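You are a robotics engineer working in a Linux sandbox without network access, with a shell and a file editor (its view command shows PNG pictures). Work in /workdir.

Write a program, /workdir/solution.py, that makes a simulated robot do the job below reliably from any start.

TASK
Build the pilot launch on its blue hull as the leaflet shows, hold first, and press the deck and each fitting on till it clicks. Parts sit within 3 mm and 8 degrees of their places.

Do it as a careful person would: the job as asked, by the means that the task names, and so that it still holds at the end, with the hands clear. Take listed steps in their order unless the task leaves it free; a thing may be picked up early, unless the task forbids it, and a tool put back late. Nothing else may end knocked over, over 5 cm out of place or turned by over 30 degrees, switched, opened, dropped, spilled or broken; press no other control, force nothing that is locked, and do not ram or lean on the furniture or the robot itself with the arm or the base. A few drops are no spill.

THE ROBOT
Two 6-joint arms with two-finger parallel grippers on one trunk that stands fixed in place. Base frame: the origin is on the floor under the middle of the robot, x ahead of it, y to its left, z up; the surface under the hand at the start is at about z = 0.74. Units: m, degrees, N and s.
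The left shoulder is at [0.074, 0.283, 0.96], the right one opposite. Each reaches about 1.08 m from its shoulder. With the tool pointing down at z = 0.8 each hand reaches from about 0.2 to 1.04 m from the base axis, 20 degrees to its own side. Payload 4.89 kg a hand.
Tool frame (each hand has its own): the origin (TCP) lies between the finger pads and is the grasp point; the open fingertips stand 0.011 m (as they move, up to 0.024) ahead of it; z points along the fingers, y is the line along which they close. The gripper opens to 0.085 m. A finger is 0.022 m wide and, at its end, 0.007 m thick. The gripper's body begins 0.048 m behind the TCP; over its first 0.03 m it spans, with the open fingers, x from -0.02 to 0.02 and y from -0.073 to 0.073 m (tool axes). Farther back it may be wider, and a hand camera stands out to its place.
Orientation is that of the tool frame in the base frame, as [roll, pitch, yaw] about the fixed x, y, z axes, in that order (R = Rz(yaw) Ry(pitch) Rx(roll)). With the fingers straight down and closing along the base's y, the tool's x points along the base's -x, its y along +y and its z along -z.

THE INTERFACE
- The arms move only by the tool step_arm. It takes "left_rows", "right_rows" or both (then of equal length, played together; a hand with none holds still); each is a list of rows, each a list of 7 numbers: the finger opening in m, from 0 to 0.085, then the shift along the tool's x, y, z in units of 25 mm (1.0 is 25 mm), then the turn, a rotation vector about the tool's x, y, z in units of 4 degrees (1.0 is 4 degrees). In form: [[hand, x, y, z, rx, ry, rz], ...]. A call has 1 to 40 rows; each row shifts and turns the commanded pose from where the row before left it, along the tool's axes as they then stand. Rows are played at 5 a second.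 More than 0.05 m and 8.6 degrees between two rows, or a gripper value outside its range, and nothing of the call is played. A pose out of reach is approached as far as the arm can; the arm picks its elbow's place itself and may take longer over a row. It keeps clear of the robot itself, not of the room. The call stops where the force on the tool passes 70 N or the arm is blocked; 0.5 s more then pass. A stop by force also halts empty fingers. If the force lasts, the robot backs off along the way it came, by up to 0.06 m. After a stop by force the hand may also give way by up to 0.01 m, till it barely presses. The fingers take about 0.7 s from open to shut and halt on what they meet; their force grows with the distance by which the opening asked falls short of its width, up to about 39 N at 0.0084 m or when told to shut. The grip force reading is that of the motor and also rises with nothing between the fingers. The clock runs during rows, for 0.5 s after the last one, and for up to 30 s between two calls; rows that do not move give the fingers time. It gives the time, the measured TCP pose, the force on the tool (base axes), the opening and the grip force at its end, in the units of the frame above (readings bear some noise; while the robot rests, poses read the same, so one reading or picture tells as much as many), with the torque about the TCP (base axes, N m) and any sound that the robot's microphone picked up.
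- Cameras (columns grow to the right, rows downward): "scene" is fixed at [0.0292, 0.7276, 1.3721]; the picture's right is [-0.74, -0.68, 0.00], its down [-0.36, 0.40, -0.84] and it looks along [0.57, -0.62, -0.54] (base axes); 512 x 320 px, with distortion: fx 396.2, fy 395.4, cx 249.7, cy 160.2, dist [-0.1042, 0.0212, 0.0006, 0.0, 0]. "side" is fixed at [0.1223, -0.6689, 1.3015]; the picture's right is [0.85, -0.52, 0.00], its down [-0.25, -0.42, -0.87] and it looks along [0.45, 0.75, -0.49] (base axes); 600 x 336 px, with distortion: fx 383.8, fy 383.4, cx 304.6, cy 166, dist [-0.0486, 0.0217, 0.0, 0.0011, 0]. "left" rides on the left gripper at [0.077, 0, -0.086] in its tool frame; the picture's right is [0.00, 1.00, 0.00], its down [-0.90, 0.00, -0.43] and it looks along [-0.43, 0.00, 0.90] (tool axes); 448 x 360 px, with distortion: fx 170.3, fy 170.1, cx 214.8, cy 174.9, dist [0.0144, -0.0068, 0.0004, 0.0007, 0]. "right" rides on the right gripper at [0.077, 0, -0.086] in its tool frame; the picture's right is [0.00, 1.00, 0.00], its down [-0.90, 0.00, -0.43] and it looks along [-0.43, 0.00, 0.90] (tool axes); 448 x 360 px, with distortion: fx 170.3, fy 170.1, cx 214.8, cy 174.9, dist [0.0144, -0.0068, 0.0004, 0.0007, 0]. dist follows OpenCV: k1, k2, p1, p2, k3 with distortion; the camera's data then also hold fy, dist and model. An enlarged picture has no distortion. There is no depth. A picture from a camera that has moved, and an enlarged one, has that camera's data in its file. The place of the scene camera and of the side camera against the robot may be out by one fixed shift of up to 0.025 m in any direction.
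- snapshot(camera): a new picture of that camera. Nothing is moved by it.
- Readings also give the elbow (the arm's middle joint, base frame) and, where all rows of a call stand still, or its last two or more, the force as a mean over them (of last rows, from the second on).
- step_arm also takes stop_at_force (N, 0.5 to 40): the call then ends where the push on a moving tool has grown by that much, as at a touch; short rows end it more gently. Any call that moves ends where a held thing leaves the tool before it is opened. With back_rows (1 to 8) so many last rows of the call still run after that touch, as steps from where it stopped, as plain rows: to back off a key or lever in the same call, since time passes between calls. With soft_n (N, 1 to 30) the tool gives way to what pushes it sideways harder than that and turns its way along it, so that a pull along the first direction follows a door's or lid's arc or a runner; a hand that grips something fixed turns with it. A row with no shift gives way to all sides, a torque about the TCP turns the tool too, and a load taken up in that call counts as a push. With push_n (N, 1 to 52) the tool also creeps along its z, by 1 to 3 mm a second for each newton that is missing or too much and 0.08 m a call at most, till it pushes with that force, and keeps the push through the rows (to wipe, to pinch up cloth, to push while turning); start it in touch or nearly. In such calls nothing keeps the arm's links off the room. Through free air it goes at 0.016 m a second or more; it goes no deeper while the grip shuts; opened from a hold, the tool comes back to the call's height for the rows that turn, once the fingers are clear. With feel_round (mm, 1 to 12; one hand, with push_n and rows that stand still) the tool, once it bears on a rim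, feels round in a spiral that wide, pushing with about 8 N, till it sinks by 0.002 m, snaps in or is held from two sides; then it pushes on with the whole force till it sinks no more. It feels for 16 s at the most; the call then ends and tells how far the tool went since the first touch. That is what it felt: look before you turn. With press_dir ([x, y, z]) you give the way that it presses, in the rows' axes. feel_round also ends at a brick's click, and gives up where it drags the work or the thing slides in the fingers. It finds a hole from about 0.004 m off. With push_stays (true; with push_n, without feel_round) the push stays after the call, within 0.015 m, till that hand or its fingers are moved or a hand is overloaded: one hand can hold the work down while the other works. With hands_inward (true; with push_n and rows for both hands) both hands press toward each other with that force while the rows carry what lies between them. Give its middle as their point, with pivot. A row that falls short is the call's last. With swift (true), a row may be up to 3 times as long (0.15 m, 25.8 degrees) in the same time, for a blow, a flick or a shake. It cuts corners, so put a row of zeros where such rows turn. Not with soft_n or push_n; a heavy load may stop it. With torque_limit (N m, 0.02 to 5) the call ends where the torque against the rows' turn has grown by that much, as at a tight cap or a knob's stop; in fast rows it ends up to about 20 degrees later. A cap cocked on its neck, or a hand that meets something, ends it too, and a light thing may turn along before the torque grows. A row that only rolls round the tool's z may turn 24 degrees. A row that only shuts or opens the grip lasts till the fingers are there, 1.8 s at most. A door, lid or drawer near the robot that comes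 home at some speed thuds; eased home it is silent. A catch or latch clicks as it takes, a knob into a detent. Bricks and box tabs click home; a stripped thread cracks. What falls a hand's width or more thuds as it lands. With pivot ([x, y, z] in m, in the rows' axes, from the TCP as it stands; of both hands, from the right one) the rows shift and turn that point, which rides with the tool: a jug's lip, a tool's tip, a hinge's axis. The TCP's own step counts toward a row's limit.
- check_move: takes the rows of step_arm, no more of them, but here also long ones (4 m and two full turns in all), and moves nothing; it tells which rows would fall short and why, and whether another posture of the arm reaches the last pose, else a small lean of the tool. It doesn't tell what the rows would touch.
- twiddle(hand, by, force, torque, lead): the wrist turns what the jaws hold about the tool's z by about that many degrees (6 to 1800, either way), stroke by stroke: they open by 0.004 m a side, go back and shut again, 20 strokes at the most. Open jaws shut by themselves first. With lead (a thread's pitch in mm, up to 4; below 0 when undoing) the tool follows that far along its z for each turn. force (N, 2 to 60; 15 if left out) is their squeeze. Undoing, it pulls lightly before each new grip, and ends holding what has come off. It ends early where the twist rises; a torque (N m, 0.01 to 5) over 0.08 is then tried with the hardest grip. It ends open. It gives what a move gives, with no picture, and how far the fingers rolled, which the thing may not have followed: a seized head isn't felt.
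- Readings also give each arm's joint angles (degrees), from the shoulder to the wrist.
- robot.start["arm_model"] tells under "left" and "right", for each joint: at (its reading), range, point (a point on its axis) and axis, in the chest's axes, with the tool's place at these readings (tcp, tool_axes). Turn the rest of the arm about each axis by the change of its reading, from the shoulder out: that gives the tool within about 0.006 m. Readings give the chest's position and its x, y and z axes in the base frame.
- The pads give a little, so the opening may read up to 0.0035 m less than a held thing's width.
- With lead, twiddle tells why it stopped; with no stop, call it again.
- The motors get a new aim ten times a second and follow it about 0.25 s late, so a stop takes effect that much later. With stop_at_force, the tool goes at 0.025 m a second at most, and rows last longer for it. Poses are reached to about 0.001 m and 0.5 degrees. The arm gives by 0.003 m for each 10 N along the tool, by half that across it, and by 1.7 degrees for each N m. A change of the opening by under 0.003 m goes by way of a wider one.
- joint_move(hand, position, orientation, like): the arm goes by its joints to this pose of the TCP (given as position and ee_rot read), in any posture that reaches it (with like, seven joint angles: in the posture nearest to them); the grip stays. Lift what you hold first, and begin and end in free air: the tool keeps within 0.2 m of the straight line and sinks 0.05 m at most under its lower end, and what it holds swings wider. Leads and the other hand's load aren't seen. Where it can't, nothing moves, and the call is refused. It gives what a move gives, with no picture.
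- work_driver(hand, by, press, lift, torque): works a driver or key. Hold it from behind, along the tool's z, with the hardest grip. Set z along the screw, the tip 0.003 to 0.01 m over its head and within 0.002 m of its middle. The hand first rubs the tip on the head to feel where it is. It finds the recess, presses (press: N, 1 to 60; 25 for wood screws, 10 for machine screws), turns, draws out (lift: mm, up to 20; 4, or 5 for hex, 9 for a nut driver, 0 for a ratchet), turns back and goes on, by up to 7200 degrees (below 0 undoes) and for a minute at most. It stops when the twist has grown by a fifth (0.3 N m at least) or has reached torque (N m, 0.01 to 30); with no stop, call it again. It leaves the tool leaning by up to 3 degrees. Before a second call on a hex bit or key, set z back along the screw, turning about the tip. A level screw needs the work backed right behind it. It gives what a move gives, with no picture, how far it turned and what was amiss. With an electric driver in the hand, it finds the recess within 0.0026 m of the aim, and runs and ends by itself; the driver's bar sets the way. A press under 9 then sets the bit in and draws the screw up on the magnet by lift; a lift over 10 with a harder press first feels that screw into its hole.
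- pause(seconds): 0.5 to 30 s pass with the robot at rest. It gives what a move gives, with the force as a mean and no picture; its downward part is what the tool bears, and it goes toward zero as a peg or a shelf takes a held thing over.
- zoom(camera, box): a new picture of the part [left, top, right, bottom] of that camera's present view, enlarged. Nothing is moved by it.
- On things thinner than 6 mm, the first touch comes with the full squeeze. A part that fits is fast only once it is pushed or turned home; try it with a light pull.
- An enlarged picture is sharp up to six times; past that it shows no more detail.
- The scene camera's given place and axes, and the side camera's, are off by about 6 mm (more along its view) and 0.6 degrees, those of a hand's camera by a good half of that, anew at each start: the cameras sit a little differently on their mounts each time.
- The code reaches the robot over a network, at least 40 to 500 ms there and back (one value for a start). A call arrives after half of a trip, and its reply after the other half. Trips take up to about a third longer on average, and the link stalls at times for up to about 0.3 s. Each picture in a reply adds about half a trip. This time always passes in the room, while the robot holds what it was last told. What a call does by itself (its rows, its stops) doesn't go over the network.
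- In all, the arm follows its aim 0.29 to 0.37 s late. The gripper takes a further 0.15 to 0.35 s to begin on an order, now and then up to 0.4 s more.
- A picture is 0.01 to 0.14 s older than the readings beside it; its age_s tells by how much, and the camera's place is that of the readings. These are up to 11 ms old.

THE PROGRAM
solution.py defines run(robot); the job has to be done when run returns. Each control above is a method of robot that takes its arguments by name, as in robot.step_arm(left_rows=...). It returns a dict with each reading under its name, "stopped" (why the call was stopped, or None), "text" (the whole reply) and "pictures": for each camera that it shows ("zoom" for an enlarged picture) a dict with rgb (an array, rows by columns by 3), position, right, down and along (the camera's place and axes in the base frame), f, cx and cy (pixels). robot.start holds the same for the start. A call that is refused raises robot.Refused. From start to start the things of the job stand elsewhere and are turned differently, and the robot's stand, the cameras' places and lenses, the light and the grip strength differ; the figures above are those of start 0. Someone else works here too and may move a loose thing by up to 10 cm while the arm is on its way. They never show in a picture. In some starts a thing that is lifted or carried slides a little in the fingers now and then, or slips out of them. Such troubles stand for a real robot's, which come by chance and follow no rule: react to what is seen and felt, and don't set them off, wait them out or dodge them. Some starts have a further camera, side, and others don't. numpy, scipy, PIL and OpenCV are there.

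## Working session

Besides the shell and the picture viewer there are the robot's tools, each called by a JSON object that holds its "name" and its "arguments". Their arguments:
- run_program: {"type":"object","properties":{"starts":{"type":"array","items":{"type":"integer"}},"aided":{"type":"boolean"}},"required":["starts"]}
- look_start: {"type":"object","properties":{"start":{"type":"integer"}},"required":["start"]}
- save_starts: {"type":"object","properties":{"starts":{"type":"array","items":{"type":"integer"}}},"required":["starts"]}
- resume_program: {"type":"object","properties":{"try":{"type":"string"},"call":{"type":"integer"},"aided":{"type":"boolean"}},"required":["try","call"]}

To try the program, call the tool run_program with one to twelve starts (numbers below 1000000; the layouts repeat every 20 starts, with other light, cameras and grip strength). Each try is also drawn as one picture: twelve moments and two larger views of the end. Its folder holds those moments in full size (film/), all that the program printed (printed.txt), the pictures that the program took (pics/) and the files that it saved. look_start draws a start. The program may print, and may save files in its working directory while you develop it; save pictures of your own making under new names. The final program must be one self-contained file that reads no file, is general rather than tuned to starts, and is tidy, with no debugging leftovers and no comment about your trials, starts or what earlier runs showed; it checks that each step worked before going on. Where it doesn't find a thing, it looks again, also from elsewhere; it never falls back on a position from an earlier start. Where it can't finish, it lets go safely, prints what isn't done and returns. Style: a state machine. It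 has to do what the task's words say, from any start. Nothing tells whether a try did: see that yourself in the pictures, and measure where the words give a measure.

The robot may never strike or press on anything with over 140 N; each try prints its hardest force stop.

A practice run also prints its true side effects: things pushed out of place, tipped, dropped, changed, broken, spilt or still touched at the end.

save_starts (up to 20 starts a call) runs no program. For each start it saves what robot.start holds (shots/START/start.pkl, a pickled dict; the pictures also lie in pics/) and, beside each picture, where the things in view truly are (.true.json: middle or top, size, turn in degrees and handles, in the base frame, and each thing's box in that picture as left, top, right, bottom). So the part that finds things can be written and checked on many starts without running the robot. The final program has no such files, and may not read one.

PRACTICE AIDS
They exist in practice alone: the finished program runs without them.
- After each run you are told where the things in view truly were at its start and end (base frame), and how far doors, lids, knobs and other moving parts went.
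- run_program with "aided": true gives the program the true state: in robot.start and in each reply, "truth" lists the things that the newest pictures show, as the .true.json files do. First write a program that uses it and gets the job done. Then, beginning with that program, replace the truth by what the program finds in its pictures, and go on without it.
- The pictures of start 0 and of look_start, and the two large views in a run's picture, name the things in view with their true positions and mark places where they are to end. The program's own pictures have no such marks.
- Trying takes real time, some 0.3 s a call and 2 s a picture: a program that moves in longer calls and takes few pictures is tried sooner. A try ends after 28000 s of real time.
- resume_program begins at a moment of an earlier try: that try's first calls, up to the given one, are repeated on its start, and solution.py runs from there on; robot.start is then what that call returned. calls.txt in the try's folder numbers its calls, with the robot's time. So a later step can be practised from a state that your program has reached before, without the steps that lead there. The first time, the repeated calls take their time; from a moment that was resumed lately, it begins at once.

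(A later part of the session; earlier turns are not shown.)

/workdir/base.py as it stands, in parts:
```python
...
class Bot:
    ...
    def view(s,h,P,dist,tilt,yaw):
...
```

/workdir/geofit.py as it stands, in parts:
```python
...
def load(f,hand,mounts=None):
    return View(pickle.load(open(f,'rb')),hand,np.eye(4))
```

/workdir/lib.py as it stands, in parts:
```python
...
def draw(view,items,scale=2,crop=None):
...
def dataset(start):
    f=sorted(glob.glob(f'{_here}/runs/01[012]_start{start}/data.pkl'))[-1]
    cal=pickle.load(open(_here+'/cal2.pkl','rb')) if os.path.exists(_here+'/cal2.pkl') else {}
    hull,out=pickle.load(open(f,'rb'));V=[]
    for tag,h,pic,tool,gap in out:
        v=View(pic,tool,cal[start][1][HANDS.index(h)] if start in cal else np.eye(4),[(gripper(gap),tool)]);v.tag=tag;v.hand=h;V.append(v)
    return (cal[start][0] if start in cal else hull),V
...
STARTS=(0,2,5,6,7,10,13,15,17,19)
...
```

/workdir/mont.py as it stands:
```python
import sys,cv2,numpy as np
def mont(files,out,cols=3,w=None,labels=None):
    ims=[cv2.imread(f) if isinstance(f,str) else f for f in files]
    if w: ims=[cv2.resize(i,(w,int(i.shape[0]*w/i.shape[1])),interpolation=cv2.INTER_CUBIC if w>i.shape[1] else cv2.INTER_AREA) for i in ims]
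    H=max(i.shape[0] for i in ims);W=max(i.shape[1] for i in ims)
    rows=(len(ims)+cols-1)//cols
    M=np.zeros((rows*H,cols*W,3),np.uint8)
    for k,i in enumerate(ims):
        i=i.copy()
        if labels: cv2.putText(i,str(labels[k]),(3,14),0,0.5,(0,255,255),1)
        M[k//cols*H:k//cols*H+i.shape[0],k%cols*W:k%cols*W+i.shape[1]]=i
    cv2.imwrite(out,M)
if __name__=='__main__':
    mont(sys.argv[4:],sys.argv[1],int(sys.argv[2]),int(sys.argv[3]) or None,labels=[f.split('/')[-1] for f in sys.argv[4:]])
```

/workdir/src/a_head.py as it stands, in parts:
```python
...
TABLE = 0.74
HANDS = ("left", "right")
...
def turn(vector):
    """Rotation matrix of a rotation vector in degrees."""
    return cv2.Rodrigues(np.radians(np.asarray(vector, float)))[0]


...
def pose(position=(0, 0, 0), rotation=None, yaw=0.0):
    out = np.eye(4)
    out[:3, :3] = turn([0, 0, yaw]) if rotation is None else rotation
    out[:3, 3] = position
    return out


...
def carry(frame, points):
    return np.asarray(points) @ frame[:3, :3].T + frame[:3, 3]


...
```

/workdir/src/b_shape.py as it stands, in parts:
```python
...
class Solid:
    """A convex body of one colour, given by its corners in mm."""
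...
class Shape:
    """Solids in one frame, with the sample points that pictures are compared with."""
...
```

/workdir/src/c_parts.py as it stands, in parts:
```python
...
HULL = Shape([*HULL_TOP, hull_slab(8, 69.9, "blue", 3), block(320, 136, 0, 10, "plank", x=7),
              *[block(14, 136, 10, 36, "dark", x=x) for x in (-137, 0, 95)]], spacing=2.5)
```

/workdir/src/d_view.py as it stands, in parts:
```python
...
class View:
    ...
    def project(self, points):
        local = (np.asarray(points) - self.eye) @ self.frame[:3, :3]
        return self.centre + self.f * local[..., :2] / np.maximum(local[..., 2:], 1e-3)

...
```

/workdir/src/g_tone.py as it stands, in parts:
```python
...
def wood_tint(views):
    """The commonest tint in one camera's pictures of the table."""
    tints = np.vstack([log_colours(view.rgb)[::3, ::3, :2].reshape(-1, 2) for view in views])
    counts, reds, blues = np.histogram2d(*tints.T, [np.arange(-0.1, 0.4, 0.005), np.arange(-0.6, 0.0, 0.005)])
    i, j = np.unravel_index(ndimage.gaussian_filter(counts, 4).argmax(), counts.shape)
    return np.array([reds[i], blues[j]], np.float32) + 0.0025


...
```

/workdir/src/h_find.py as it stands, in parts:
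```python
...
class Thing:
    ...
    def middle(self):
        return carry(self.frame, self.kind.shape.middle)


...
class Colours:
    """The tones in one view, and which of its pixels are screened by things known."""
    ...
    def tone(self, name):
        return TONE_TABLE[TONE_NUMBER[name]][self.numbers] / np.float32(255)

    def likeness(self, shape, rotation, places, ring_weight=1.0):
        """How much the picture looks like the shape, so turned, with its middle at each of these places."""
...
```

```bash
cd /workdir && cat dev/collect.py dev/log.py lib.py tones.py rec.py
```

```text
def run(robot):
    arms=[Arm(robot,h) for h in HANDS]
    hull=spot_hull([View(robot.start['pictures'][a.hand],a.hand,np.eye(4),[(gripper(a.gap),a.tool)]) for a in arms])
    c=hull[:3,3];print('hull',c)
    out=[]
    def keep(tag,a,v):
        out.append((tag,a.hand,dict(rgb=v.rgb,position=v.given[:3,3],right=v.given[:3,0],down=v.given[:3,1],along=v.given[:3,2],f=v.f,cx=v.centre[0],cy=v.centre[1]),a.tool,a.gap))
    def go(a,t):
        ok=a.move(t);e=inverse(t)@a.tool
        if not ok:print(a.hand,ok,t[:3,3].round(3),'slack %.3f'%a.slack(t),(e[:3,3]*1000).round(1),turn_of(e[:3,:3]).round(2),a.stopped)
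    go(arms[1],arms[1].rest)
    for a in arms:
        s=a.side
        for off,yaw,lean in HULL_LOOKS:
            go(a,stance(a,c+np.array(off)*(1,s,1),yaw*s,lean))
            for e in HULL_ENDS:keep('cal',a,a.look(carry(hull,e)))
        for dx,dy in((0.14,0.12),(-0.15,0.12),(-0.15,0.36),(0.14,0.36)):
            m=c+(dx,dy*s,0)
            go(a,stance(a,m+(0,-0.04*s,0.40),90*s))
            keep('wide',a,a.look(m+box_corners((-.19,-.16,0),(.19,.16,0))))
            for i in(-1,1):
                for j in(-1,1):keep('tile',a,a.look(m+(i*0.075,j*0.06,0)+box_corners((-.11,-.09,0),(.11,.09,0))))
        go(a,a.rest)
    import pickle
    pickle.dump((hull,out),open('data.pkl','wb'))


import pickle as _pickle
class _Logged:
    def __init__(s,robot):
        s._r=robot;s.start=robot.start;s.Refused=robot.Refused
        s._f=open('log.pkl','wb');_pickle.dump(('start',{},dict(robot.start)),s._f)
    def __getattr__(s,name):
        def call(**kw):
            try:r=getattr(s._r,name)(**kw)
            except s._r.Refused as e:
                _pickle.dump((name,kw,('refused',str(e))),s._f);s._f.flush();print('REFUSED',name,e);raise
            _pickle.dump((name,kw,dict(r)),s._f);s._f.flush();return r
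        return call
_run=run
def run(robot):
    _run(_Logged(robot))
import glob,pickle,sys,os
_here=os.path.dirname(os.path.abspath(__file__))
exec(compile(''.join(open(f).read() for f in sorted(glob.glob(_here+'/src/[a-y]_*.py'))),'SRC','exec'))
np.set_printoptions(precision=4,suppress=True,linewidth=160)
from mont import mont
def draw(view,items,scale=2,crop=None):
    im=cv2.resize(np.ascontiguousarray(view.rgb[:,:,::-1]),None,fx=scale,fy=scale,interpolation=cv2.INTER_CUBIC)
    allp=[]
    for shape,frame in items:
        _,px,_,_=view.outline(shape,frame)
        for p in px:
            q=(p+.5)*scale-.5;cv2.circle(im,(int(round(q[0])),int(round(q[1]))),1 if scale>1 else 0,(255,0,255),-1);allp.append(q)
    if crop and allp:
        c=((np.min(allp,0)+np.max(allp,0))/2).astype(int)
        im=cv2.getRectSubPix(im,(crop,crop),(float(c[0]),float(c[1])))
    return im
def dataset(start):
    f=sorted(glob.glob(f'{_here}/runs/01[012]_start{start}/data.pkl'))[-1]
    cal=pickle.load(open(_here+'/cal2.pkl','rb')) if os.path.exists(_here+'/cal2.pkl') else {}
    hull,out=pickle.load(open(f,'rb'));V=[]
    for tag,h,pic,tool,gap in out:
        v=View(pic,tool,cal[start][1][HANDS.index(h)] if start in cal else np.eye(4),[(gripper(gap),tool)]);v.tag=tag;v.hand=h;V.append(v)
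    return (cal[start][0] if start in cal else hull),V
def bgr(v):return np.ascontiguousarray(v.rgb[:,:,::-1])

import json
NAMES={'steering servo':'servo','launch motor':'motor','launch battery':'battery','trim weight':'trim weight','main deck':'deck','deck bollard':'bollard','towing post':'towing post','anchor winch':'winch','launch cabin':'cabin','life raft':'life raft','mushroom vent':'vent','smoke stack':'smoke stack','wheelhouse':'wheelhouse','wheelhouse roof':'roof'}
K={k.name:k for k in KIT}
STARTS=(0,2,5,6,7,10,13,15,17,19)
def truth(s):
    T={}
    for f in glob.glob(f'{_here}/shots/{s%20}/pics/*.true.json'):
        for t in json.load(open(f))['things']:
            if t['name'] in NAMES:
                k=K[NAMES[t['name']]];F=pose((*t['centre'][:2],TABLE),yaw=t['yaw'])
                T[k.name,tuple(t['centre'])]=(k,F@pose((-k.shape.middle[0],0,0)))
    return list(T.values())
from lib import *
def fit(shape,frame,views,spread,reaches):
    total=np.zeros(6)
    for reach in reaches:
        F=frame@twist(total);T=[]
        for v in views:
            px=v.f/np.linalg.norm(v.eye-F[:3,3])*MM
            P,pl,off,cl,ln=v.measure(shape,F,max(reach*px,1.2))
            T.append((leverage(P,pl,F),off,cl*ln/10))
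        A,B,W=map(np.concatenate,zip(*T))
        total+=robust_step(A,B,W,max(reach*px*.7,1),spread,total)
    return frame@twist(total)
if __name__=='__main__':
    D={};extra=pickle.load(open('extra.pkl','rb')) if os.path.exists('extra.pkl') else {}
    for s in STARTS:
        hull,V=dataset(s)
        tint={h:wood_tint([v for v in V if v.hand==h and v.tag=='wide']) for h in HANDS}
        things=truth(s)+[(K[n],F) for n,F in extra.get(s,[])]
        for v in V:
            if v.tag=='cal':continue
            v.screens.append((HULL,hull));C=against_wood(v.rgb,tint[v.hand])
            for k,F in things:
                if not v.inside(v.project(F[:3,3]),10):continue
                P,own=k.shape.face(carry(inverse(F),v.eye));P=carry(F,P);ok=v.shows(P)
                if ok.mean()<.9:continue
                px=np.round(v.project(P[ok])).astype(int);c=C[px[:,1],px[:,0]]
                for t in set(so.tone for so in k.shape.solids):
                    m=np.array([k.shape.solids[o].tone==t for o in own[ok]])
                    D.setdefault((k.name,t),[]).append(c[m])
            g=np.stack(np.meshgrid(np.arange(10,440,12),np.arange(10,350,12)),-1).reshape(-1,2);P=v.on_level(g,TABLE);q=carry(inverse(hull),P)
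            ok=(abs(q[:,0])<.42)&(q[:,1]>-.24)&(q[:,1]<.14)&v.shows(P)
            for k,F in things:ok&=np.linalg.norm(P-F[:3,3],axis=1)>k.shape.radius+.01
            D.setdefault(('table','wood'),[]).append(C[g[ok,1],g[ok,0]])
    D={k:np.vstack(x) for k,x in D.items()};pickle.dump(D,open('tones.pkl','wb'))
    ims=[];lab=[]
    for k,c in sorted(D.items(),key=lambda e:e[0][::-1]):
        def h2(a,b,ra,rb):
            H=np.histogram2d(b,a,[np.linspace(*rb,161),np.linspace(*ra,161)])[0][::-1];H=np.sqrt(ndimage.gaussian_filter(H,.7));im=cv2.applyColorMap((H/H.max()*255).astype(np.uint8),cv2.COLORMAP_INFERNO)
            x=int((0-ra[0])/(ra[1]-ra[0])*160);y=160-int((0-rb[0])/(rb[1]-rb[0])*160);im[:,x]//=2;im[:,x]+=60;im[y]//=2;im[y]+=60;return im
        ims.append(np.hstack([h2(c[:,0],c[:,1],(-1.2,1.2),(-1.4,1.0)),h2(c[:,1],c[:,2],(-1.4,1.0),(-2.2,.8))]));lab.append(' '.join(k))
    mont(ims,'pics/a.png',6,labels=lab)
import time;t0=time.time()
from lib import *
print('import',time.time()-t0)
tag=sys.argv[1];extra={};stat={}
for s in STARTS:
    hull,V=dataset(s);t0=time.time()
    tint={h:wood_tint([v for v in V if v.hand==h and v.tag=='wide']) for h in HANDS}
    cands=[]
    for v in V:
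        if v.tag!=tag:continue
        v.screens.append((HULL,hull));C=Colours(v,tint[v.hand])
        for k in KIT:cands+=C.candidates(k,TABLE)
    got=sort_out(cands,[k for k in KIT for _ in k.seats]);T=truth(s);o=[]
    extra[s]=[(g.kind.name,g.frame) for g in got if g.kind.name in('roof','mast','radar dome')]
    for g in got:
        m=[F for k,F in T if k is g.kind]
        rival=max([(c.likeness,c.kind.name) for c in cands if c.kind is not g.kind and overlap(c,g) and c.kind.shape.radius>.5*g.kind.shape.radius]+[(0,'')])
        other=max([c.likeness for c in cands if c.kind is g.kind and not any(overlap(c,x) for x in got)]+[0])
        e=y=0
        if m:
            F=min(m,key=lambda F:apart(F,g.frame)[0]);e=apart(F,g.frame)[0]*1e3;y=wrap(yaw_of(F)-yaw_of(g.frame),g.kind.period or 1e-6)
            if e>4 or abs(y)>8:o.append('%s e%.0f y%.0f l%.2f'%(g.kind.name,e,y,g.likeness))
        if rival[0]>g.likeness-.08:o.append('%s %.2f rival %s %.2f'%(g.kind.name,g.likeness,rival[1],rival[0]))
        stat.setdefault(g.kind.name,[]).append((g.likeness,rival[0],other,e,abs(y)))
    print(s,len(got),'%.1fs'%(time.time()-t0),o)
for n,r in stat.items():r=np.array(r);print('%-12s'%n,len(r),'like min %.2f mean %.2f rival max %.2f other max %.2f err %.1f yaw %.1f'%(r[:,0].min(),r[:,0].mean(),r[:,1].max(),r[:,2].max(),np.median(r[:,3]),np.median(r[:,4])))
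pickle.dump(extra,open('extra.pkl','wb'))
```

```bash
cd /workdir && ls pics | head -50; ls runs; ls runs/011_* | head -30; ls start0/pics
```

```text
a.png
b.png
c.png
d.png
leaf.png
seat.png
002_start1
003_start0
004_start0
005_start0
006_start0
007_start0
008_start0
009_start0
010_start0
010_start13
011_start10
011_start15
011_start17
011_start19
011_start2
011_start5
011_start6
011_start7
runs/011_start10:
calls.txt
data.pkl
film
film.png
pics
printed.txt
solution.py

runs/011_start15:
calls.txt
data.pkl
film
film.png
pics
printed.txt
solution.py

runs/011_start17:
calls.txt
data.pkl
film
film.png
pics
printed.txt
solution.py

runs/011_start19:
calls.txt
data.pkl
000_left.json
000_left.png
000_right.json
000_right.png
000_scene.json
000_scene.png
000_side.json
000_side.png
```

View /workdir/start0/pics/000_scene.png

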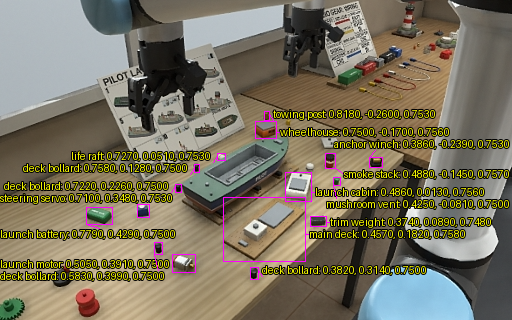

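View /workdir/start0/pics/000_right.png

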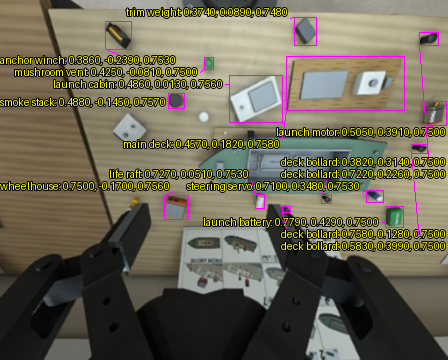

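View /workdir/pics/leaf.png

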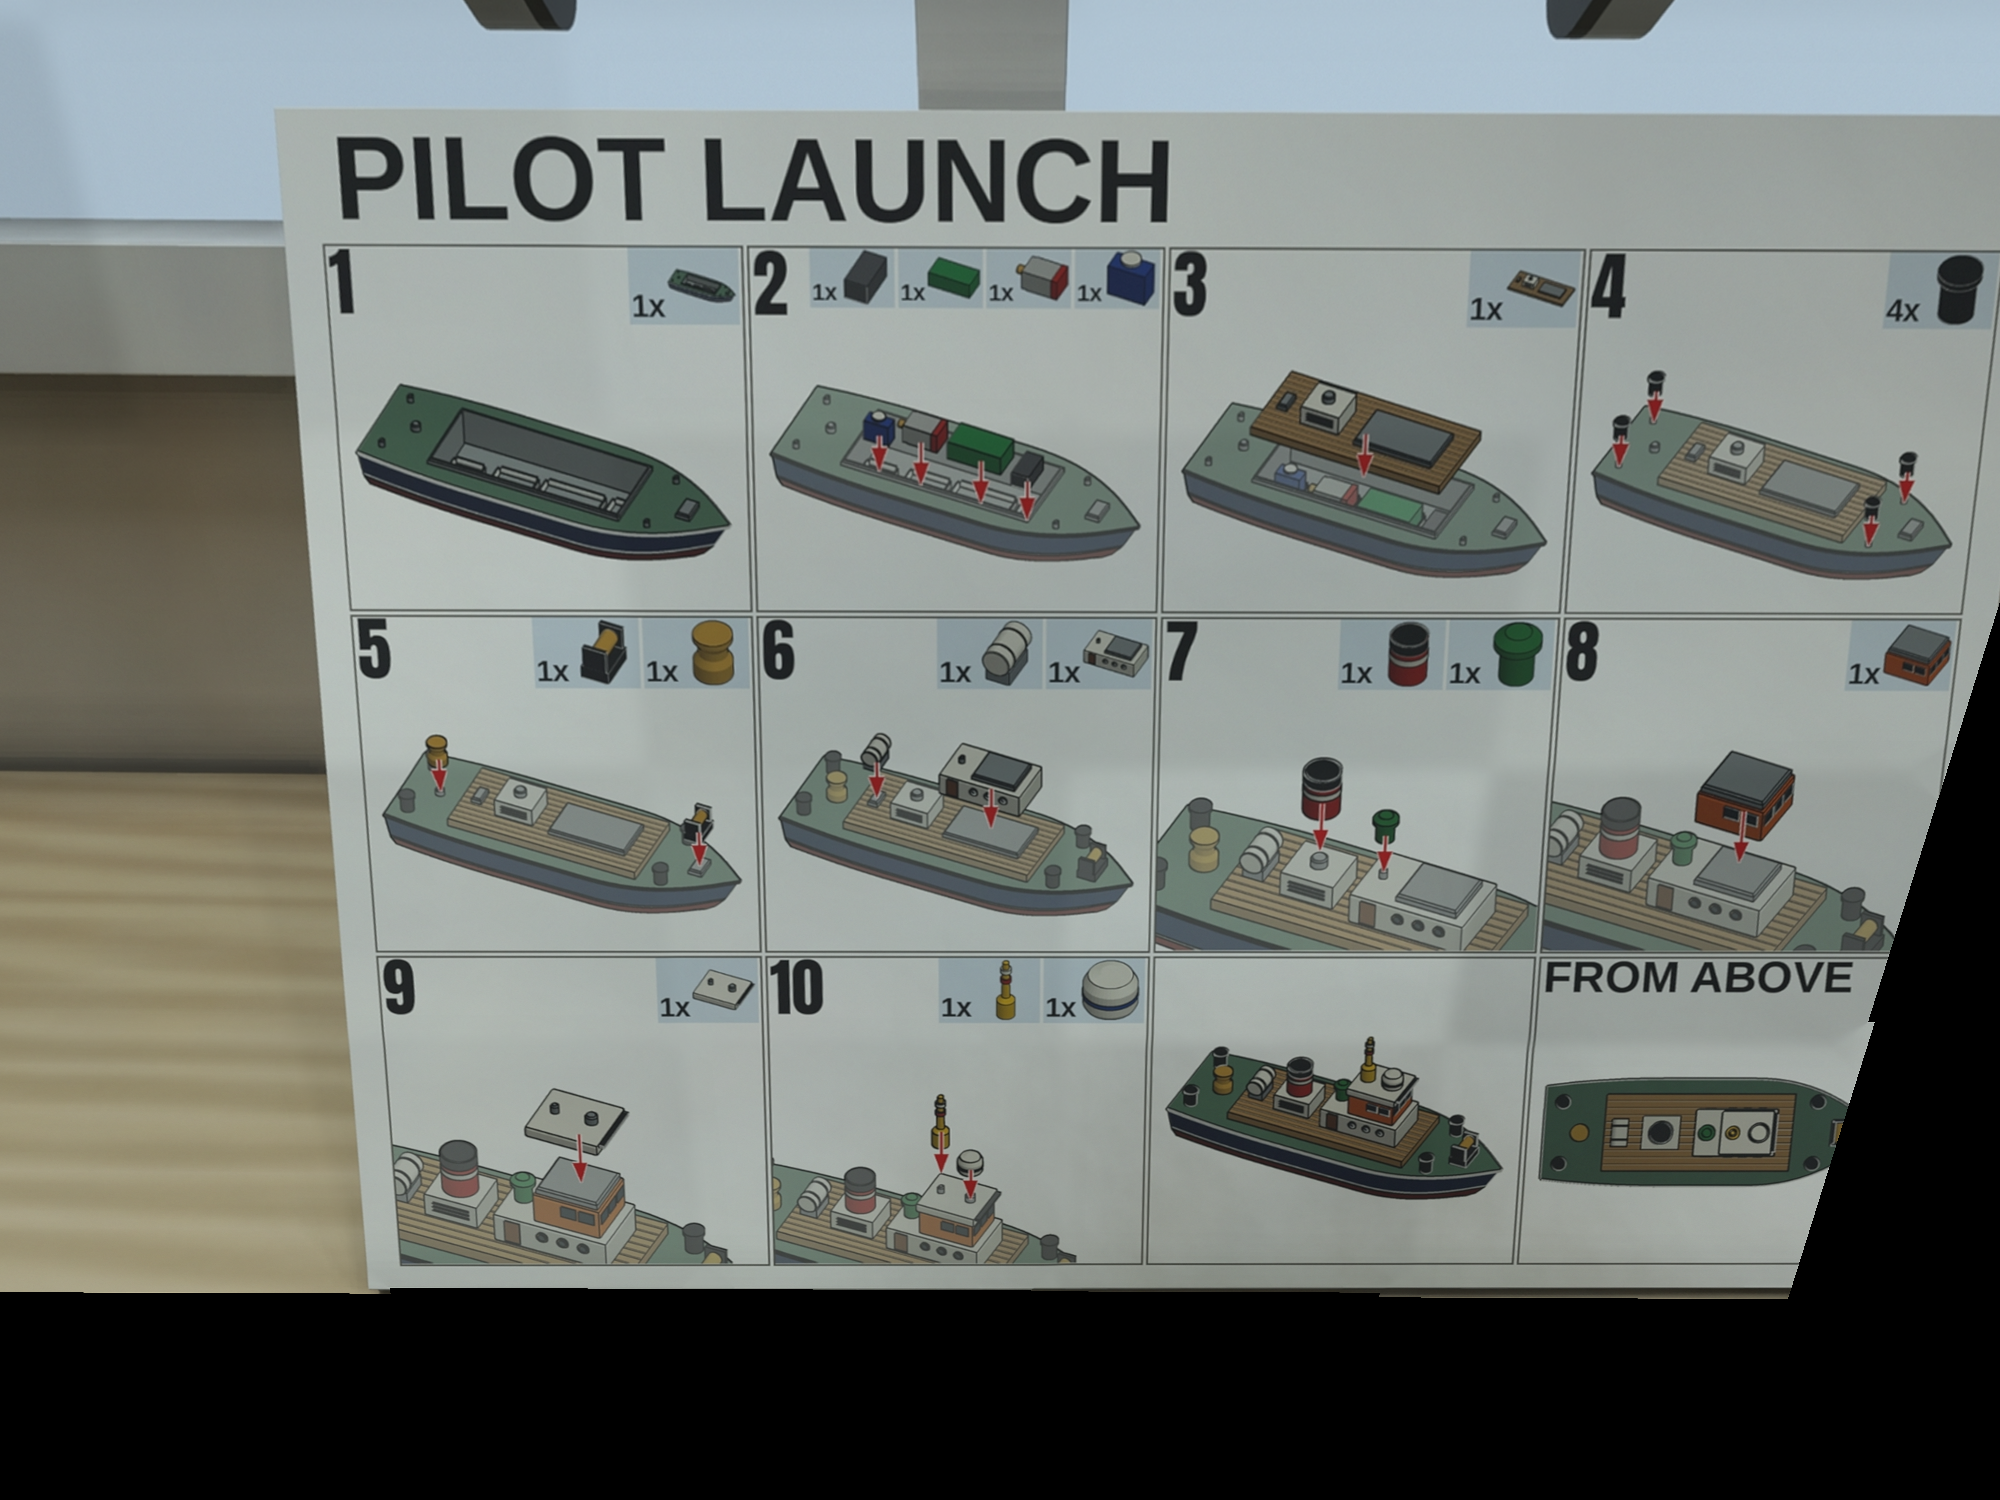

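```bash
cd /workdir && cat shots/0/pics/000_scene.true.json | head -c 2500; ls runs/008_start0 runs/009_start0; cat runs/009_start0/solution.py | tail -60; cat runs/009_start0/printed.txt | head -80
```

```text
{"time_s": 0.0, "things": [{"name": "steering servo", "centre": [0.71, 0.348, 0.753], "size": [0.026, 0.014, 0.027], "yaw": 55.0, "tilt": 0, "foot_top_z": [0.74, 0.767], "box": [137, 204, 149, 217]}, {"name": "launch motor", "centre": [0.505, 0.391, 0.75], "size": [0.045, 0.024, 0.02], "yaw": 17.0, "tilt": 0, "foot_top_z": [0.74, 0.76], "box": [172, 254, 195, 272]}, {"name": "launch battery", "centre": [0.779, 0.429, 0.75], "size": [0.056, 0.03, 0.02], "yaw": 20.0, "tilt": 0, "foot_top_z": [0.74, 0.76], "box": [86, 207, 112, 224]}, {"name": "trim weight", "centre": [0.374, 0.089, 0.748], "size": [0.018, 0.034, 0.016], "yaw": -43.0, "tilt": 0, "foot_top_z": [0.74, 0.756], "box": [310, 216, 326, 226]}, {"name": "main deck", "centre": [0.457, 0.182, 0.758], "size": [0.202, 0.088, 0.037], "yaw": -87.0, "tilt": 0, "foot_top_z": [0.74, 0.777], "box": [223, 197, 305, 261]}, {"name": "deck bollard", "centre": [0.758, 0.128, 0.75], "size": [0.016, 0.016, 0.02], "yaw": 122.0, "tilt": 0, "foot_top_z": [0.74, 0.76], "box": [194, 164, 199, 172]}, {"name": "deck bollard", "centre": [0.382, 0.314, 0.75], "size": [0.016, 0.016, 0.02], "yaw": -32.0, "tilt": 0, "foot_top_z": [0.74, 0.76], "box": [250, 267, 258, 279]}, {"name": "deck bollard", "centre": [0.722, 0.226, 0.75], "size": [0.016, 0.016, 0.02], "yaw": 5.0, "tilt": 0, "foot_top_z": [0.74, 0.76], "box": [175, 184, 181, 192]}, {"name": "deck bollard", "centre": [0.583, 0.399, 0.75], "size": [0.016, 0.016, 0.02], "yaw": -102.0, "tilt": 0, "foot_top_z": [0.74, 0.76], "box": [154, 242, 162, 254]}, {"name": "towing post", "centre":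 [0.818, -0.26, 0.753], "size": [0.02, 0.02, 0.026], "yaw": -165.0, "tilt": 0, "foot_top_z": [0.74, 0.766], "box": [264, 111, 269, 120]}, {"name": "anchor winch", "centre": [0.386, -0.239, 0.753], "size": [0.02, 0.03, 0.026], "yaw": -45.0, "tilt": 0, "foot_top_z": [0.74, 0.766], "box": [369, 157, 382, 167]}, {"name": "launch cabin", "centre": [0.486, 0.013, 0.756], "size": [0.088, 0.054, 0.033], "yaw": 116.0, "tilt": 0, "foot_top_z": [0.74, 0.773], "box": [285, 172, 311, 201]}, {"name": "life raft", "centre": [0.727, 0.051, 0.753], "size": [0.018, 0.032, 0.026], "yaw": -96.0, "tilt": 0, "foot_top_z": [0.74, 0.766], "box": [217, 153, 225, 160]}, {"name": "mushroom vent", "centre": [0.425, -0.081, 0.75], "size": [0.018, 0.018, 0.021], "yaw": -154.0, "tilt": 0, "foot_top_z": [0.74, 0.761], "box": [333, 177, 340, 185]}, {"name": "smoke stack", "centre": [0.488, -0.145, 0.757], "size": [0.026, 0.026,runs/008_start0:
b1_a.pkl
b1_a.png
b1_a.rd
b1_b.pkl
b1_b.png
b1_b.rd
b1_c.pkl
b1_c.png
b1_c.rd
b1_d.pkl
b1_d.png
b1_d.rd
b1_e.pkl
b1_e.png
b1_e.rd
b1_f.pkl
b1_f.png
b1_f.rd
b2_a.pkl
b2_a.png
b2_a.rd
b2_b.pkl
b2_b.png
b2_b.rd
b2_c.pkl
b2_c.png
b2_c.rd
b2_d.pkl
b2_d.png
b2_d.rd
b2_e.pkl
b2_e.png
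b2_e.rd
b2_f.pkl
b2_f.png
b2_f.rd
calls.txt
deck_a.pkl
deck_a.png
deck_a.rd
deck_b.pkl
deck_b.png
deck_b.rd
deck_c.pkl
deck_c.png
deck_c.rd
deck_d.pkl
deck_d.png
deck_d.rd
deck_e.pkl
deck_e.png
deck_e.rd
deck_f.pkl
deck_f.png
deck_f.rd
film
film.png
pics
printed.txt
servo_a.pkl
servo_a.png
servo_a.rd
servo_b.pkl
servo_b.png
servo_b.rd
servo_c.pkl
servo_c.png
servo_c.rd
servo_d.pkl
servo_d.png
servo_d.rd
servo_e.pkl
servo_e.png
servo_e.rd
servo_f.pkl
servo_f.png
servo_f.rd
solution.py
weight_a.pkl
weight_a.png
weight_a.rd
weight_b.pkl
weight_b.png
weight_b.rd
weight_c.pkl
weight_c.png
weight_c.rd
weight_d.pkl
weight_d.png
weight_d.rd
weight_e.pkl
weight_e.png
weight_e.rd
weight_f.pkl
weight_f.png
weight_f.rd

runs/009_start0:
calls.txt
film
film.png
pics
printed.txt
s0_0.pkl
s0_0.png
s0_1.pkl
s0_1.png
s1_0.pkl
s1_0.png
s1_1.pkl
s1_1.png
s2_0.pkl
s2_0.png
s2_1.pkl
s2_1.png
s3_0.pkl
s3_0.png
s3_1.pkl
s3_1.png
solution.py
        w,hh=448/zf/2,360/zf/2
        u=np.clip(u,w,448-w);v=np.clip(v,hh,360-hh)
        r=s.r.zoom(camera=h,box=[int(u-w),int(v-hh),int(u+w),int(v+hh)])
        s.save(name,r['pictures']['zoom']);return r['pictures']['zoom']
    def snap(s,h,name):
        r=s.r.snapshot(camera=h);s.cam=r['pictures'][h];s.save(name,s.cam);return s.cam
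    def view(s,h,P,dist,tilt,yaw):
        R=down(yaw,tilt-25.5);al=R@np.array([-0.43,0,0.9028])
        p=np.array(P)-al*dist-R@np.array([0.077,0,-0.086])
        for k in range(3):
            s.go(h,p,R,step=0.03)
            p0,R0=s.pose(h)
            e=np.linalg.norm(p0-p),np.linalg.norm(Rot.from_matrix(R0.T@R).as_rotvec(degrees=True))
            if e[0]<0.003 and e[1]<1.5:break
            print('short',h,P,tilt,yaw,e,s.last['stopped'],s.last['text'][:0])
        s.last=s.r.pause(seconds=0.6)
        p0,R0=s.pose(h)
        s.cam=dict(position=p0+R0@np.array([0.077,0,-0.086]),right=R0[:,1],down=R0@np.array([-0.9028,0,-0.43]),along=R0@np.array([-0.43,0,0.9028]),f=170.3,cx=214.8,cy=174.9)
class T(Bot):
    def st(s,h,tag=''):
        r=s.last;extra=[l for l in r['text'].split('\n') if not l.startswith(('left_','right_','chest','time_s',h+' joints'))]
        print(tag,r['time_s'],s.H(h),r[h+'_ee_rot'],r.get(h+'_mean force',r[h+'_contact_force']),r[h+'_moment'],r[h+'_finger_gap'],r[h+'_grasp_force'],extra,[k for k in r if 'sound' in k or 'hear' in k])
    O={'left':np.array([0.6087,0.096,0.739]),'right':np.array([0.6101,0.0949,0.74])}
    def W(s,h,x,y,z): return s.O[h]+np.array([y,-x,z])/1000
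    def H(s,h):
        d=(s.pose(h)[0]-s.O[h])*1000;return np.round([-d[1],d[0],d[2]],1)
    def raw(s,h,rows,**kw):
        s.last=s.r.step_arm(**{h+'_rows':[[s.gap[h] if len(r)==6 else r[0],*r[-6:]] for r in rows]},**kw);return s.last
    def z(s,h,name):
        s.raw(h,[[0]*6]);r=s.r.zoom(camera=h,box=[165,165,265,245]);s.save(name,r['pictures']['zoom']);pickle.dump(s.last,open(name+'.rd','wb'))
    def pick(s,h,n,xy,yaw,w,zt):
        """zt: TCP height over table, mm"""
        z0=s.O[h][2];s.go(h,[*s.pose(h)[0][:2],0.97])
        s.go(h,[*xy,0.95],down(yaw),g=w+0.016);s.go(h,[*xy,z0+0.08],down(yaw));s.go(h,[*xy,z0+zt/1000],down(yaw),step=0.015)
        s.z(h,n+'_a');s.st(h,n+' at')
        s.gap[h]=0;s.raw(h,[[0]*6]*2);s.st(h,n+' shut');s.z(h,n+'_b')
        s.go(h,[*xy,0.95],down(yaw),step=0.02);s.z(h,n+'_c');s.st(h,n+' up')
    def hover(s,h,n,x,y,z,yaw,zt):
        s.go(h,s.W(h,x,y,210),down(yaw));s.go(h,s.W(h,x,y,z+zt+12),down(yaw),step=0.02);s.z(h,n+'_d');s.st(h,n+' hover; seat z %.1f'%(z+zt))
    def sink(s,h,n,fmax=30,N=14):
        s.raw(h,[[0,0,0.04,0,0,0]]*14,stop_at_force=4);s.st(h,' touch')
        for k in range(N):
            r=s.raw(h,[[0,0,0.06,0,0,0],[0]*6,[0]*6]);s.st(h,' step')
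            if r[h+'_mean force'][2]>fmax or 'click' in r['text']:break
    def leave(s,h,n,w):
        s.raw(h,[[0,0,-0.08,0,0,0]]);s.z(h,n+'_e')
        s.gap[h]=w+0.01;s.raw(h,[[0]*6]*2);s.go(h,s.pose(h)[0]+[0,0,0.06],step=0.02);s.z(h,n+'_f');s.st(h,' left')
def run(robot):
    b=T(robot);h='left';b.gap[h]=0
    b.last=robot.pause(seconds=0.5);b.st(h,'start')
    def side(n):
        for i,x in enumerate((90,20)):
            b.zoom_at('right',b.W('right',x,-44,75),f'{n}{i}',4)
    b.go('right',[0.5,-0.2,0.98],down())
    b.view('right',b.W('right',90,-44,75),0.2,62,50)
    side('s0_')
    b.raw(h,[[0,0,0.04,0,0,0]]*14,stop_at_force=4);b.st(h,' touch')
    b.raw(h,[[0]*6]*10,push_n=12);b.st(h,'push12');side('s1_')
    b.raw(h,[[0]*6]*10,push_n=12,soft_n=1);b.st(h,'soft');side('s2_')
    b.raw(h,[[0]*6]*10,push_n=25,feel_round=3);b.st(h,'feel');side('s3_')
start 188.5 [-33.7  -0.9 122.9] [180.0, 0.1, 89.9] [0.16, 0.05, -0.9] [0.03, 0.02, 0.03] 0.0379 38.8 [] []
 touch 197.0 [-33.2  -0.5 116.2] [179.9, -0.1, 89.9] [1.4, 1.4, 0.9] [0.11, -0.06, -0.01] 0.0379 39.9 ["stopped in row 10 (left hand): the force on the tool changed by as much as was asked; the commanded pose now lies on the row's line, as far along as the tool got"] []
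push12 199.8 [-33.2   0.2 115.1] [179.9, -0.6, 90.0] [-0.93, -1.89, 9.38] [0.47, 0.11, 0.06] 0.0379 38.6 [] []
soft 202.7 [-33.    0.6 114.2] [179.9, -0.7, 89.8] [0.31, -0.17, 10.75] [0.53, 0.13, -0.04] 0.0379 38.7 [] []
feel 205.9 [-36.1   0.8 109.9] [179.6, 2.9, 89.6] [-0.07, 2.35, 9.89] [0.11, -0.06, 0.04] 0.0379 38.8 ['the left tool went since the first touch: [-0.0001, 0.003, -0.0044]', 'heard: snap', 'stopped in row 10 (left hand): it sank and bears again, or is held from two sides; the commanded pose is now the measured one'] ['heard']
```

```bash
cd /workdir && cat > leaf.py <<'EOF'
from lib import *
import time
def slab(w,L,ang):
    c,s=np.cos(np.radians(ang)),np.sin(np.radians(ang))
    return Shape([Solid([(d*c+t,y,d*s) for d in(0,L) for y in(-w/2,w/2) for t in(0,3)],'white')],spacing=12)
from tones import fit
ims=[]
for s in STARTS:
    hull,V=dataset(s);t0=time.time()
    tint={h:wood_tint([v for v in V if v.hand==h and v.tag=='wide']) for h in HANDS}
    W=[v for v in V if v.tag=='wide']
    for v in W:v.screens.append((HULL,hull))
    C=[Colours(v,tint[v.hand]) for v in W]
    sh=slab(440,320,55)
    g=np.stack(np.meshgrid(np.arange(.1,.4,.008),np.arange(-.2,.2,.008),[sh.middle[2]]),-1).reshape(-1,3)+hull[:3,3]
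    yaws=np.arange(-21,22,3)
    S=np.array([sum(c.likeness(sh,turn([0,0,y]),g) for c in C) for y in yaws])
    i,j=np.unravel_index(S.argmax(),S.shape);R=turn([0,0,yaws[i]]);F=pose(g[j]-R@sh.middle,R)
    print(s,'z %.4f'%hull[2,3],(F[:3,3]-hull[:3,3]).round(3),yaws[i],'%.2f'%S.max(),'%.1fs'%(time.time()-t0))
    ims+=[draw(W[0],[(sh,F)],1),draw(W[4],[(sh,F)],1)]
mont(ims,'pics/a.png',5)
EOF
python3 leaf.py
```

```text
0 z 0.7399 [ 0.208 -0.135  0.   ] 9 0.42 0.6s
2 z 0.7404 [0.199 0.099 0.   ] 3 0.40 0.6s
5 z 0.7400 [ 0.155 -0.139  0.   ] -18 0.38 0.6s
6 z 0.7403 [0.155 0.075 0.   ] 18 0.53 0.6s
7 z 0.7402 [ 0.133 -0.129  0.   ] 21 0.38 0.6s
10 z 0.7397 [ 0.215 -0.045  0.   ] 3 0.40 0.6s
13 z 0.7399 [0.152 0.159 0.   ] -9 0.43 0.6s
15 z 0.7400 [0.079 0.074 0.   ] -6 0.63 0.6s
17 z 0.7401 [0.162 0.176 0.   ] -15 0.52 0.6s
19 z 0.7403 [ 0.141 -0.111  0.   ] -21 0.49 0.5s
```

View /workdir/pics/a.png

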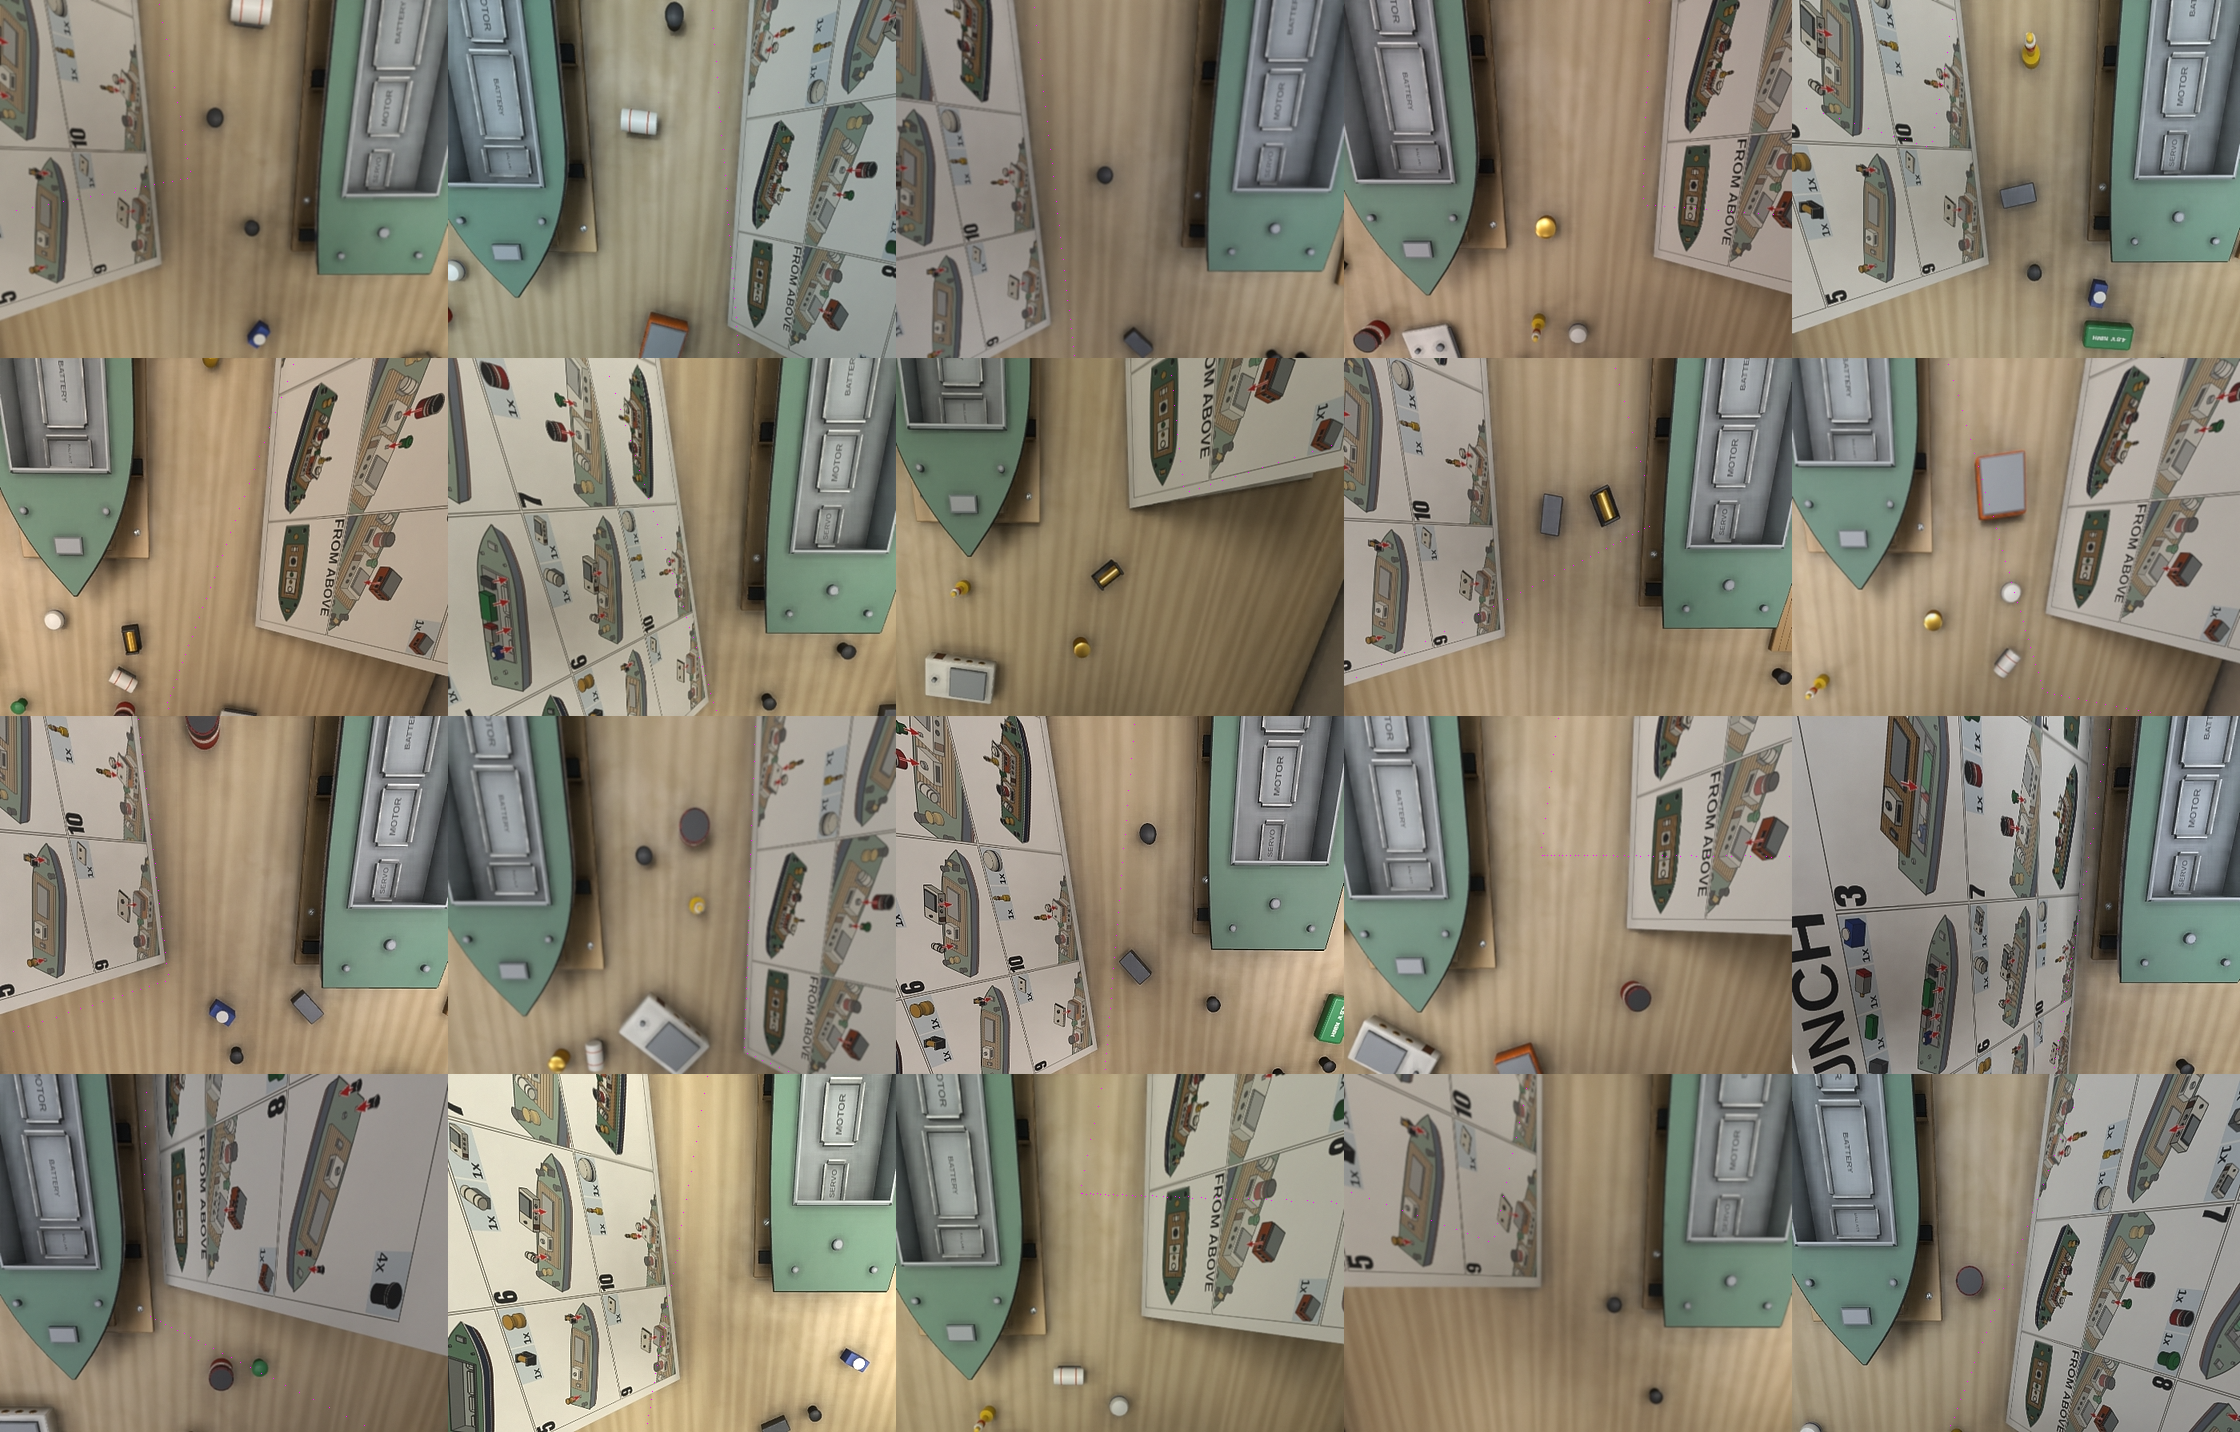

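```bash
cd /workdir && cat > leaf.py <<'EOF'
from lib import *
import time
def slab(w,L,ang):
    c,s=np.cos(np.radians(ang)),np.sin(np.radians(ang))
    return Shape([Solid([(d*c+t,y,d*s) for d in(0,L) for y in(-w/2,w/2) for t in(0,3)],'white')],spacing=4)
from tones import fit
ims=[];out={}
for s in STARTS:
    hull,V=dataset(s);t0=time.time()
    tint={h:wood_tint([v for v in V if v.hand==h and v.tag=='wide']) for h in HANDS}
    W=[v for v in V if v.tag=='wide']
    for v in W:v.screens.append((HULL,hull))
    C=[Colours(v,tint[v.hand]) for v in W]
    cell=.004
    xs,ys=hull[0,3]+np.arange(0,.4,cell),hull[1,3]+np.arange(-.5,.5,cell)
    grid=np.stack([*np.meshgrid(xs,ys,indexing='ij'),np.full((len(xs),len(ys)),TABLE)],-1)
    votes=np.zeros(grid.shape[:2],np.float32);cnt=votes.copy()
    for c in C:
        px=c.view.project(grid).astype(np.float32)
        votes+=cv2.remap((1-2*c.tone('wood'))*c.open,px,None,cv2.INTER_LINEAR);cnt+=cv2.remap(c.open.astype(np.float32),px,None,cv2.INTER_LINEAR)
    votes/=np.maximum(cnt,1)
    patch=np.stack(np.meshgrid(np.arange(-22,23)*cell,np.arange(-68,69)*cell,indexing='ij'),-1)
    best=(-9,)
    for yaw in range(-15,16):
        x,y=np.moveaxis(patch@turn([0,0,yaw])[:2,:2],-1,0)
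        k=(abs(x)<.016)*(abs(y)<.26)*np.where((x>0)&(abs(y)<.22),1,-1)
        m=cv2.filter2D(votes,-1,(k/abs(k).sum()).astype(np.float32),borderType=cv2.BORDER_CONSTANT)
        i,j=np.unravel_index(m.argmax(),m.shape);best=max(best,(m[i,j],yaw,i,j))
    sc,yaw,i,j=best;F=pose(grid[i,j],yaw=yaw);sh=slab(440,320,55)
    print(s,(F[:3,3]-hull[:3,3]).round(3),yaw,'%.2f'%sc,'%.1fs'%(time.time()-t0));out[s]=F
    if s in(0,2,6,13,15,19):
        st=pickle.load(open(f'shots/{s}/start.pkl','rb'));p=st['pictures']['scene']
        im=cv2.resize(np.ascontiguousarray(p['rgb'][:,:,::-1]),None,fx=1.4,fy=1.4);P=carry(F,sh.edges[:,:3])-p['position']
        R=np.array([p['right'],p['down'],p['along']]);K_=np.array([[p['f'],0,p['cx']],[0,p['fy'],p['cy']],[0,0,1.]])
        for q in cv2.projectPoints(P@R.T,np.zeros(3),np.zeros(3),K_,np.array(p['dist'],float))[0][:,0]:cv2.circle(im,tuple((q*1.4).astype(int)),1,(255,0,255),-1)
        ims+=[draw(W[0],[(sh,F)],2)[::2,::2],draw(W[4],[(sh,F)],2)[::2,::2],im[:360,:448]]
mont(ims,'pics/a.png',6,330);pickle.dump(out,open('leaf.pkl','wb'))
EOF
cat mont.py | head -20; python3 leaf.py
```

```text
import sys,cv2,numpy as np
def mont(files,out,cols=3,w=None,labels=None):
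    ims=[cv2.imread(f) if isinstance(f,str) else f for f in files]
    if w: ims=[cv2.resize(i,(w,int(i.shape[0]*w/i.shape[1])),interpolation=cv2.INTER_CUBIC if w>i.shape[1] else cv2.INTER_AREA) for i in ims]
    H=max(i.shape[0] for i in ims);W=max(i.shape[1] for i in ims)
    rows=(len(ims)+cols-1)//cols
    M=np.zeros((rows*H,cols*W,3),np.uint8)
    for k,i in enumerate(ims):
        i=i.copy()
        if labels: cv2.putText(i,str(labels[k]),(3,14),0,0.5,(0,255,255),1)
        M[k//cols*H:k//cols*H+i.shape[0],k%cols*W:k%cols*W+i.shape[1]]=i
    cv2.imwrite(out,M)
if __name__=='__main__':
    mont(sys.argv[4:],sys.argv[1],int(sys.argv[2]),int(sys.argv[3]) or None,labels=[f.split('/')[-1] for f in sys.argv[4:]])
0 [ 0.212 -0.04   0.   ] 1 0.82 0.1s
2 [ 0.22   0.036 -0.   ] 2 0.82 0.1s
5 [ 0.184 -0.036  0.   ] 3 0.80 0.1s
6 [ 0.132  0.056 -0.   ] 9 0.83 0.1s
7 [ 0.208 -0.024 -0.   ] -2 0.81 0.1s
10 [ 0.216 -0.06   0.   ] 3 0.80 0.1s
13 [0.196 0.08  0.   ] 3 0.80 0.1s
15 [ 0.08   0.096 -0.   ] 0 0.62 0.1s
17 [ 0.164  0.06  -0.   ] 2 0.77 0.1s
19 [ 0.156 -0.076 -0.   ] -5 0.80 0.1s
```

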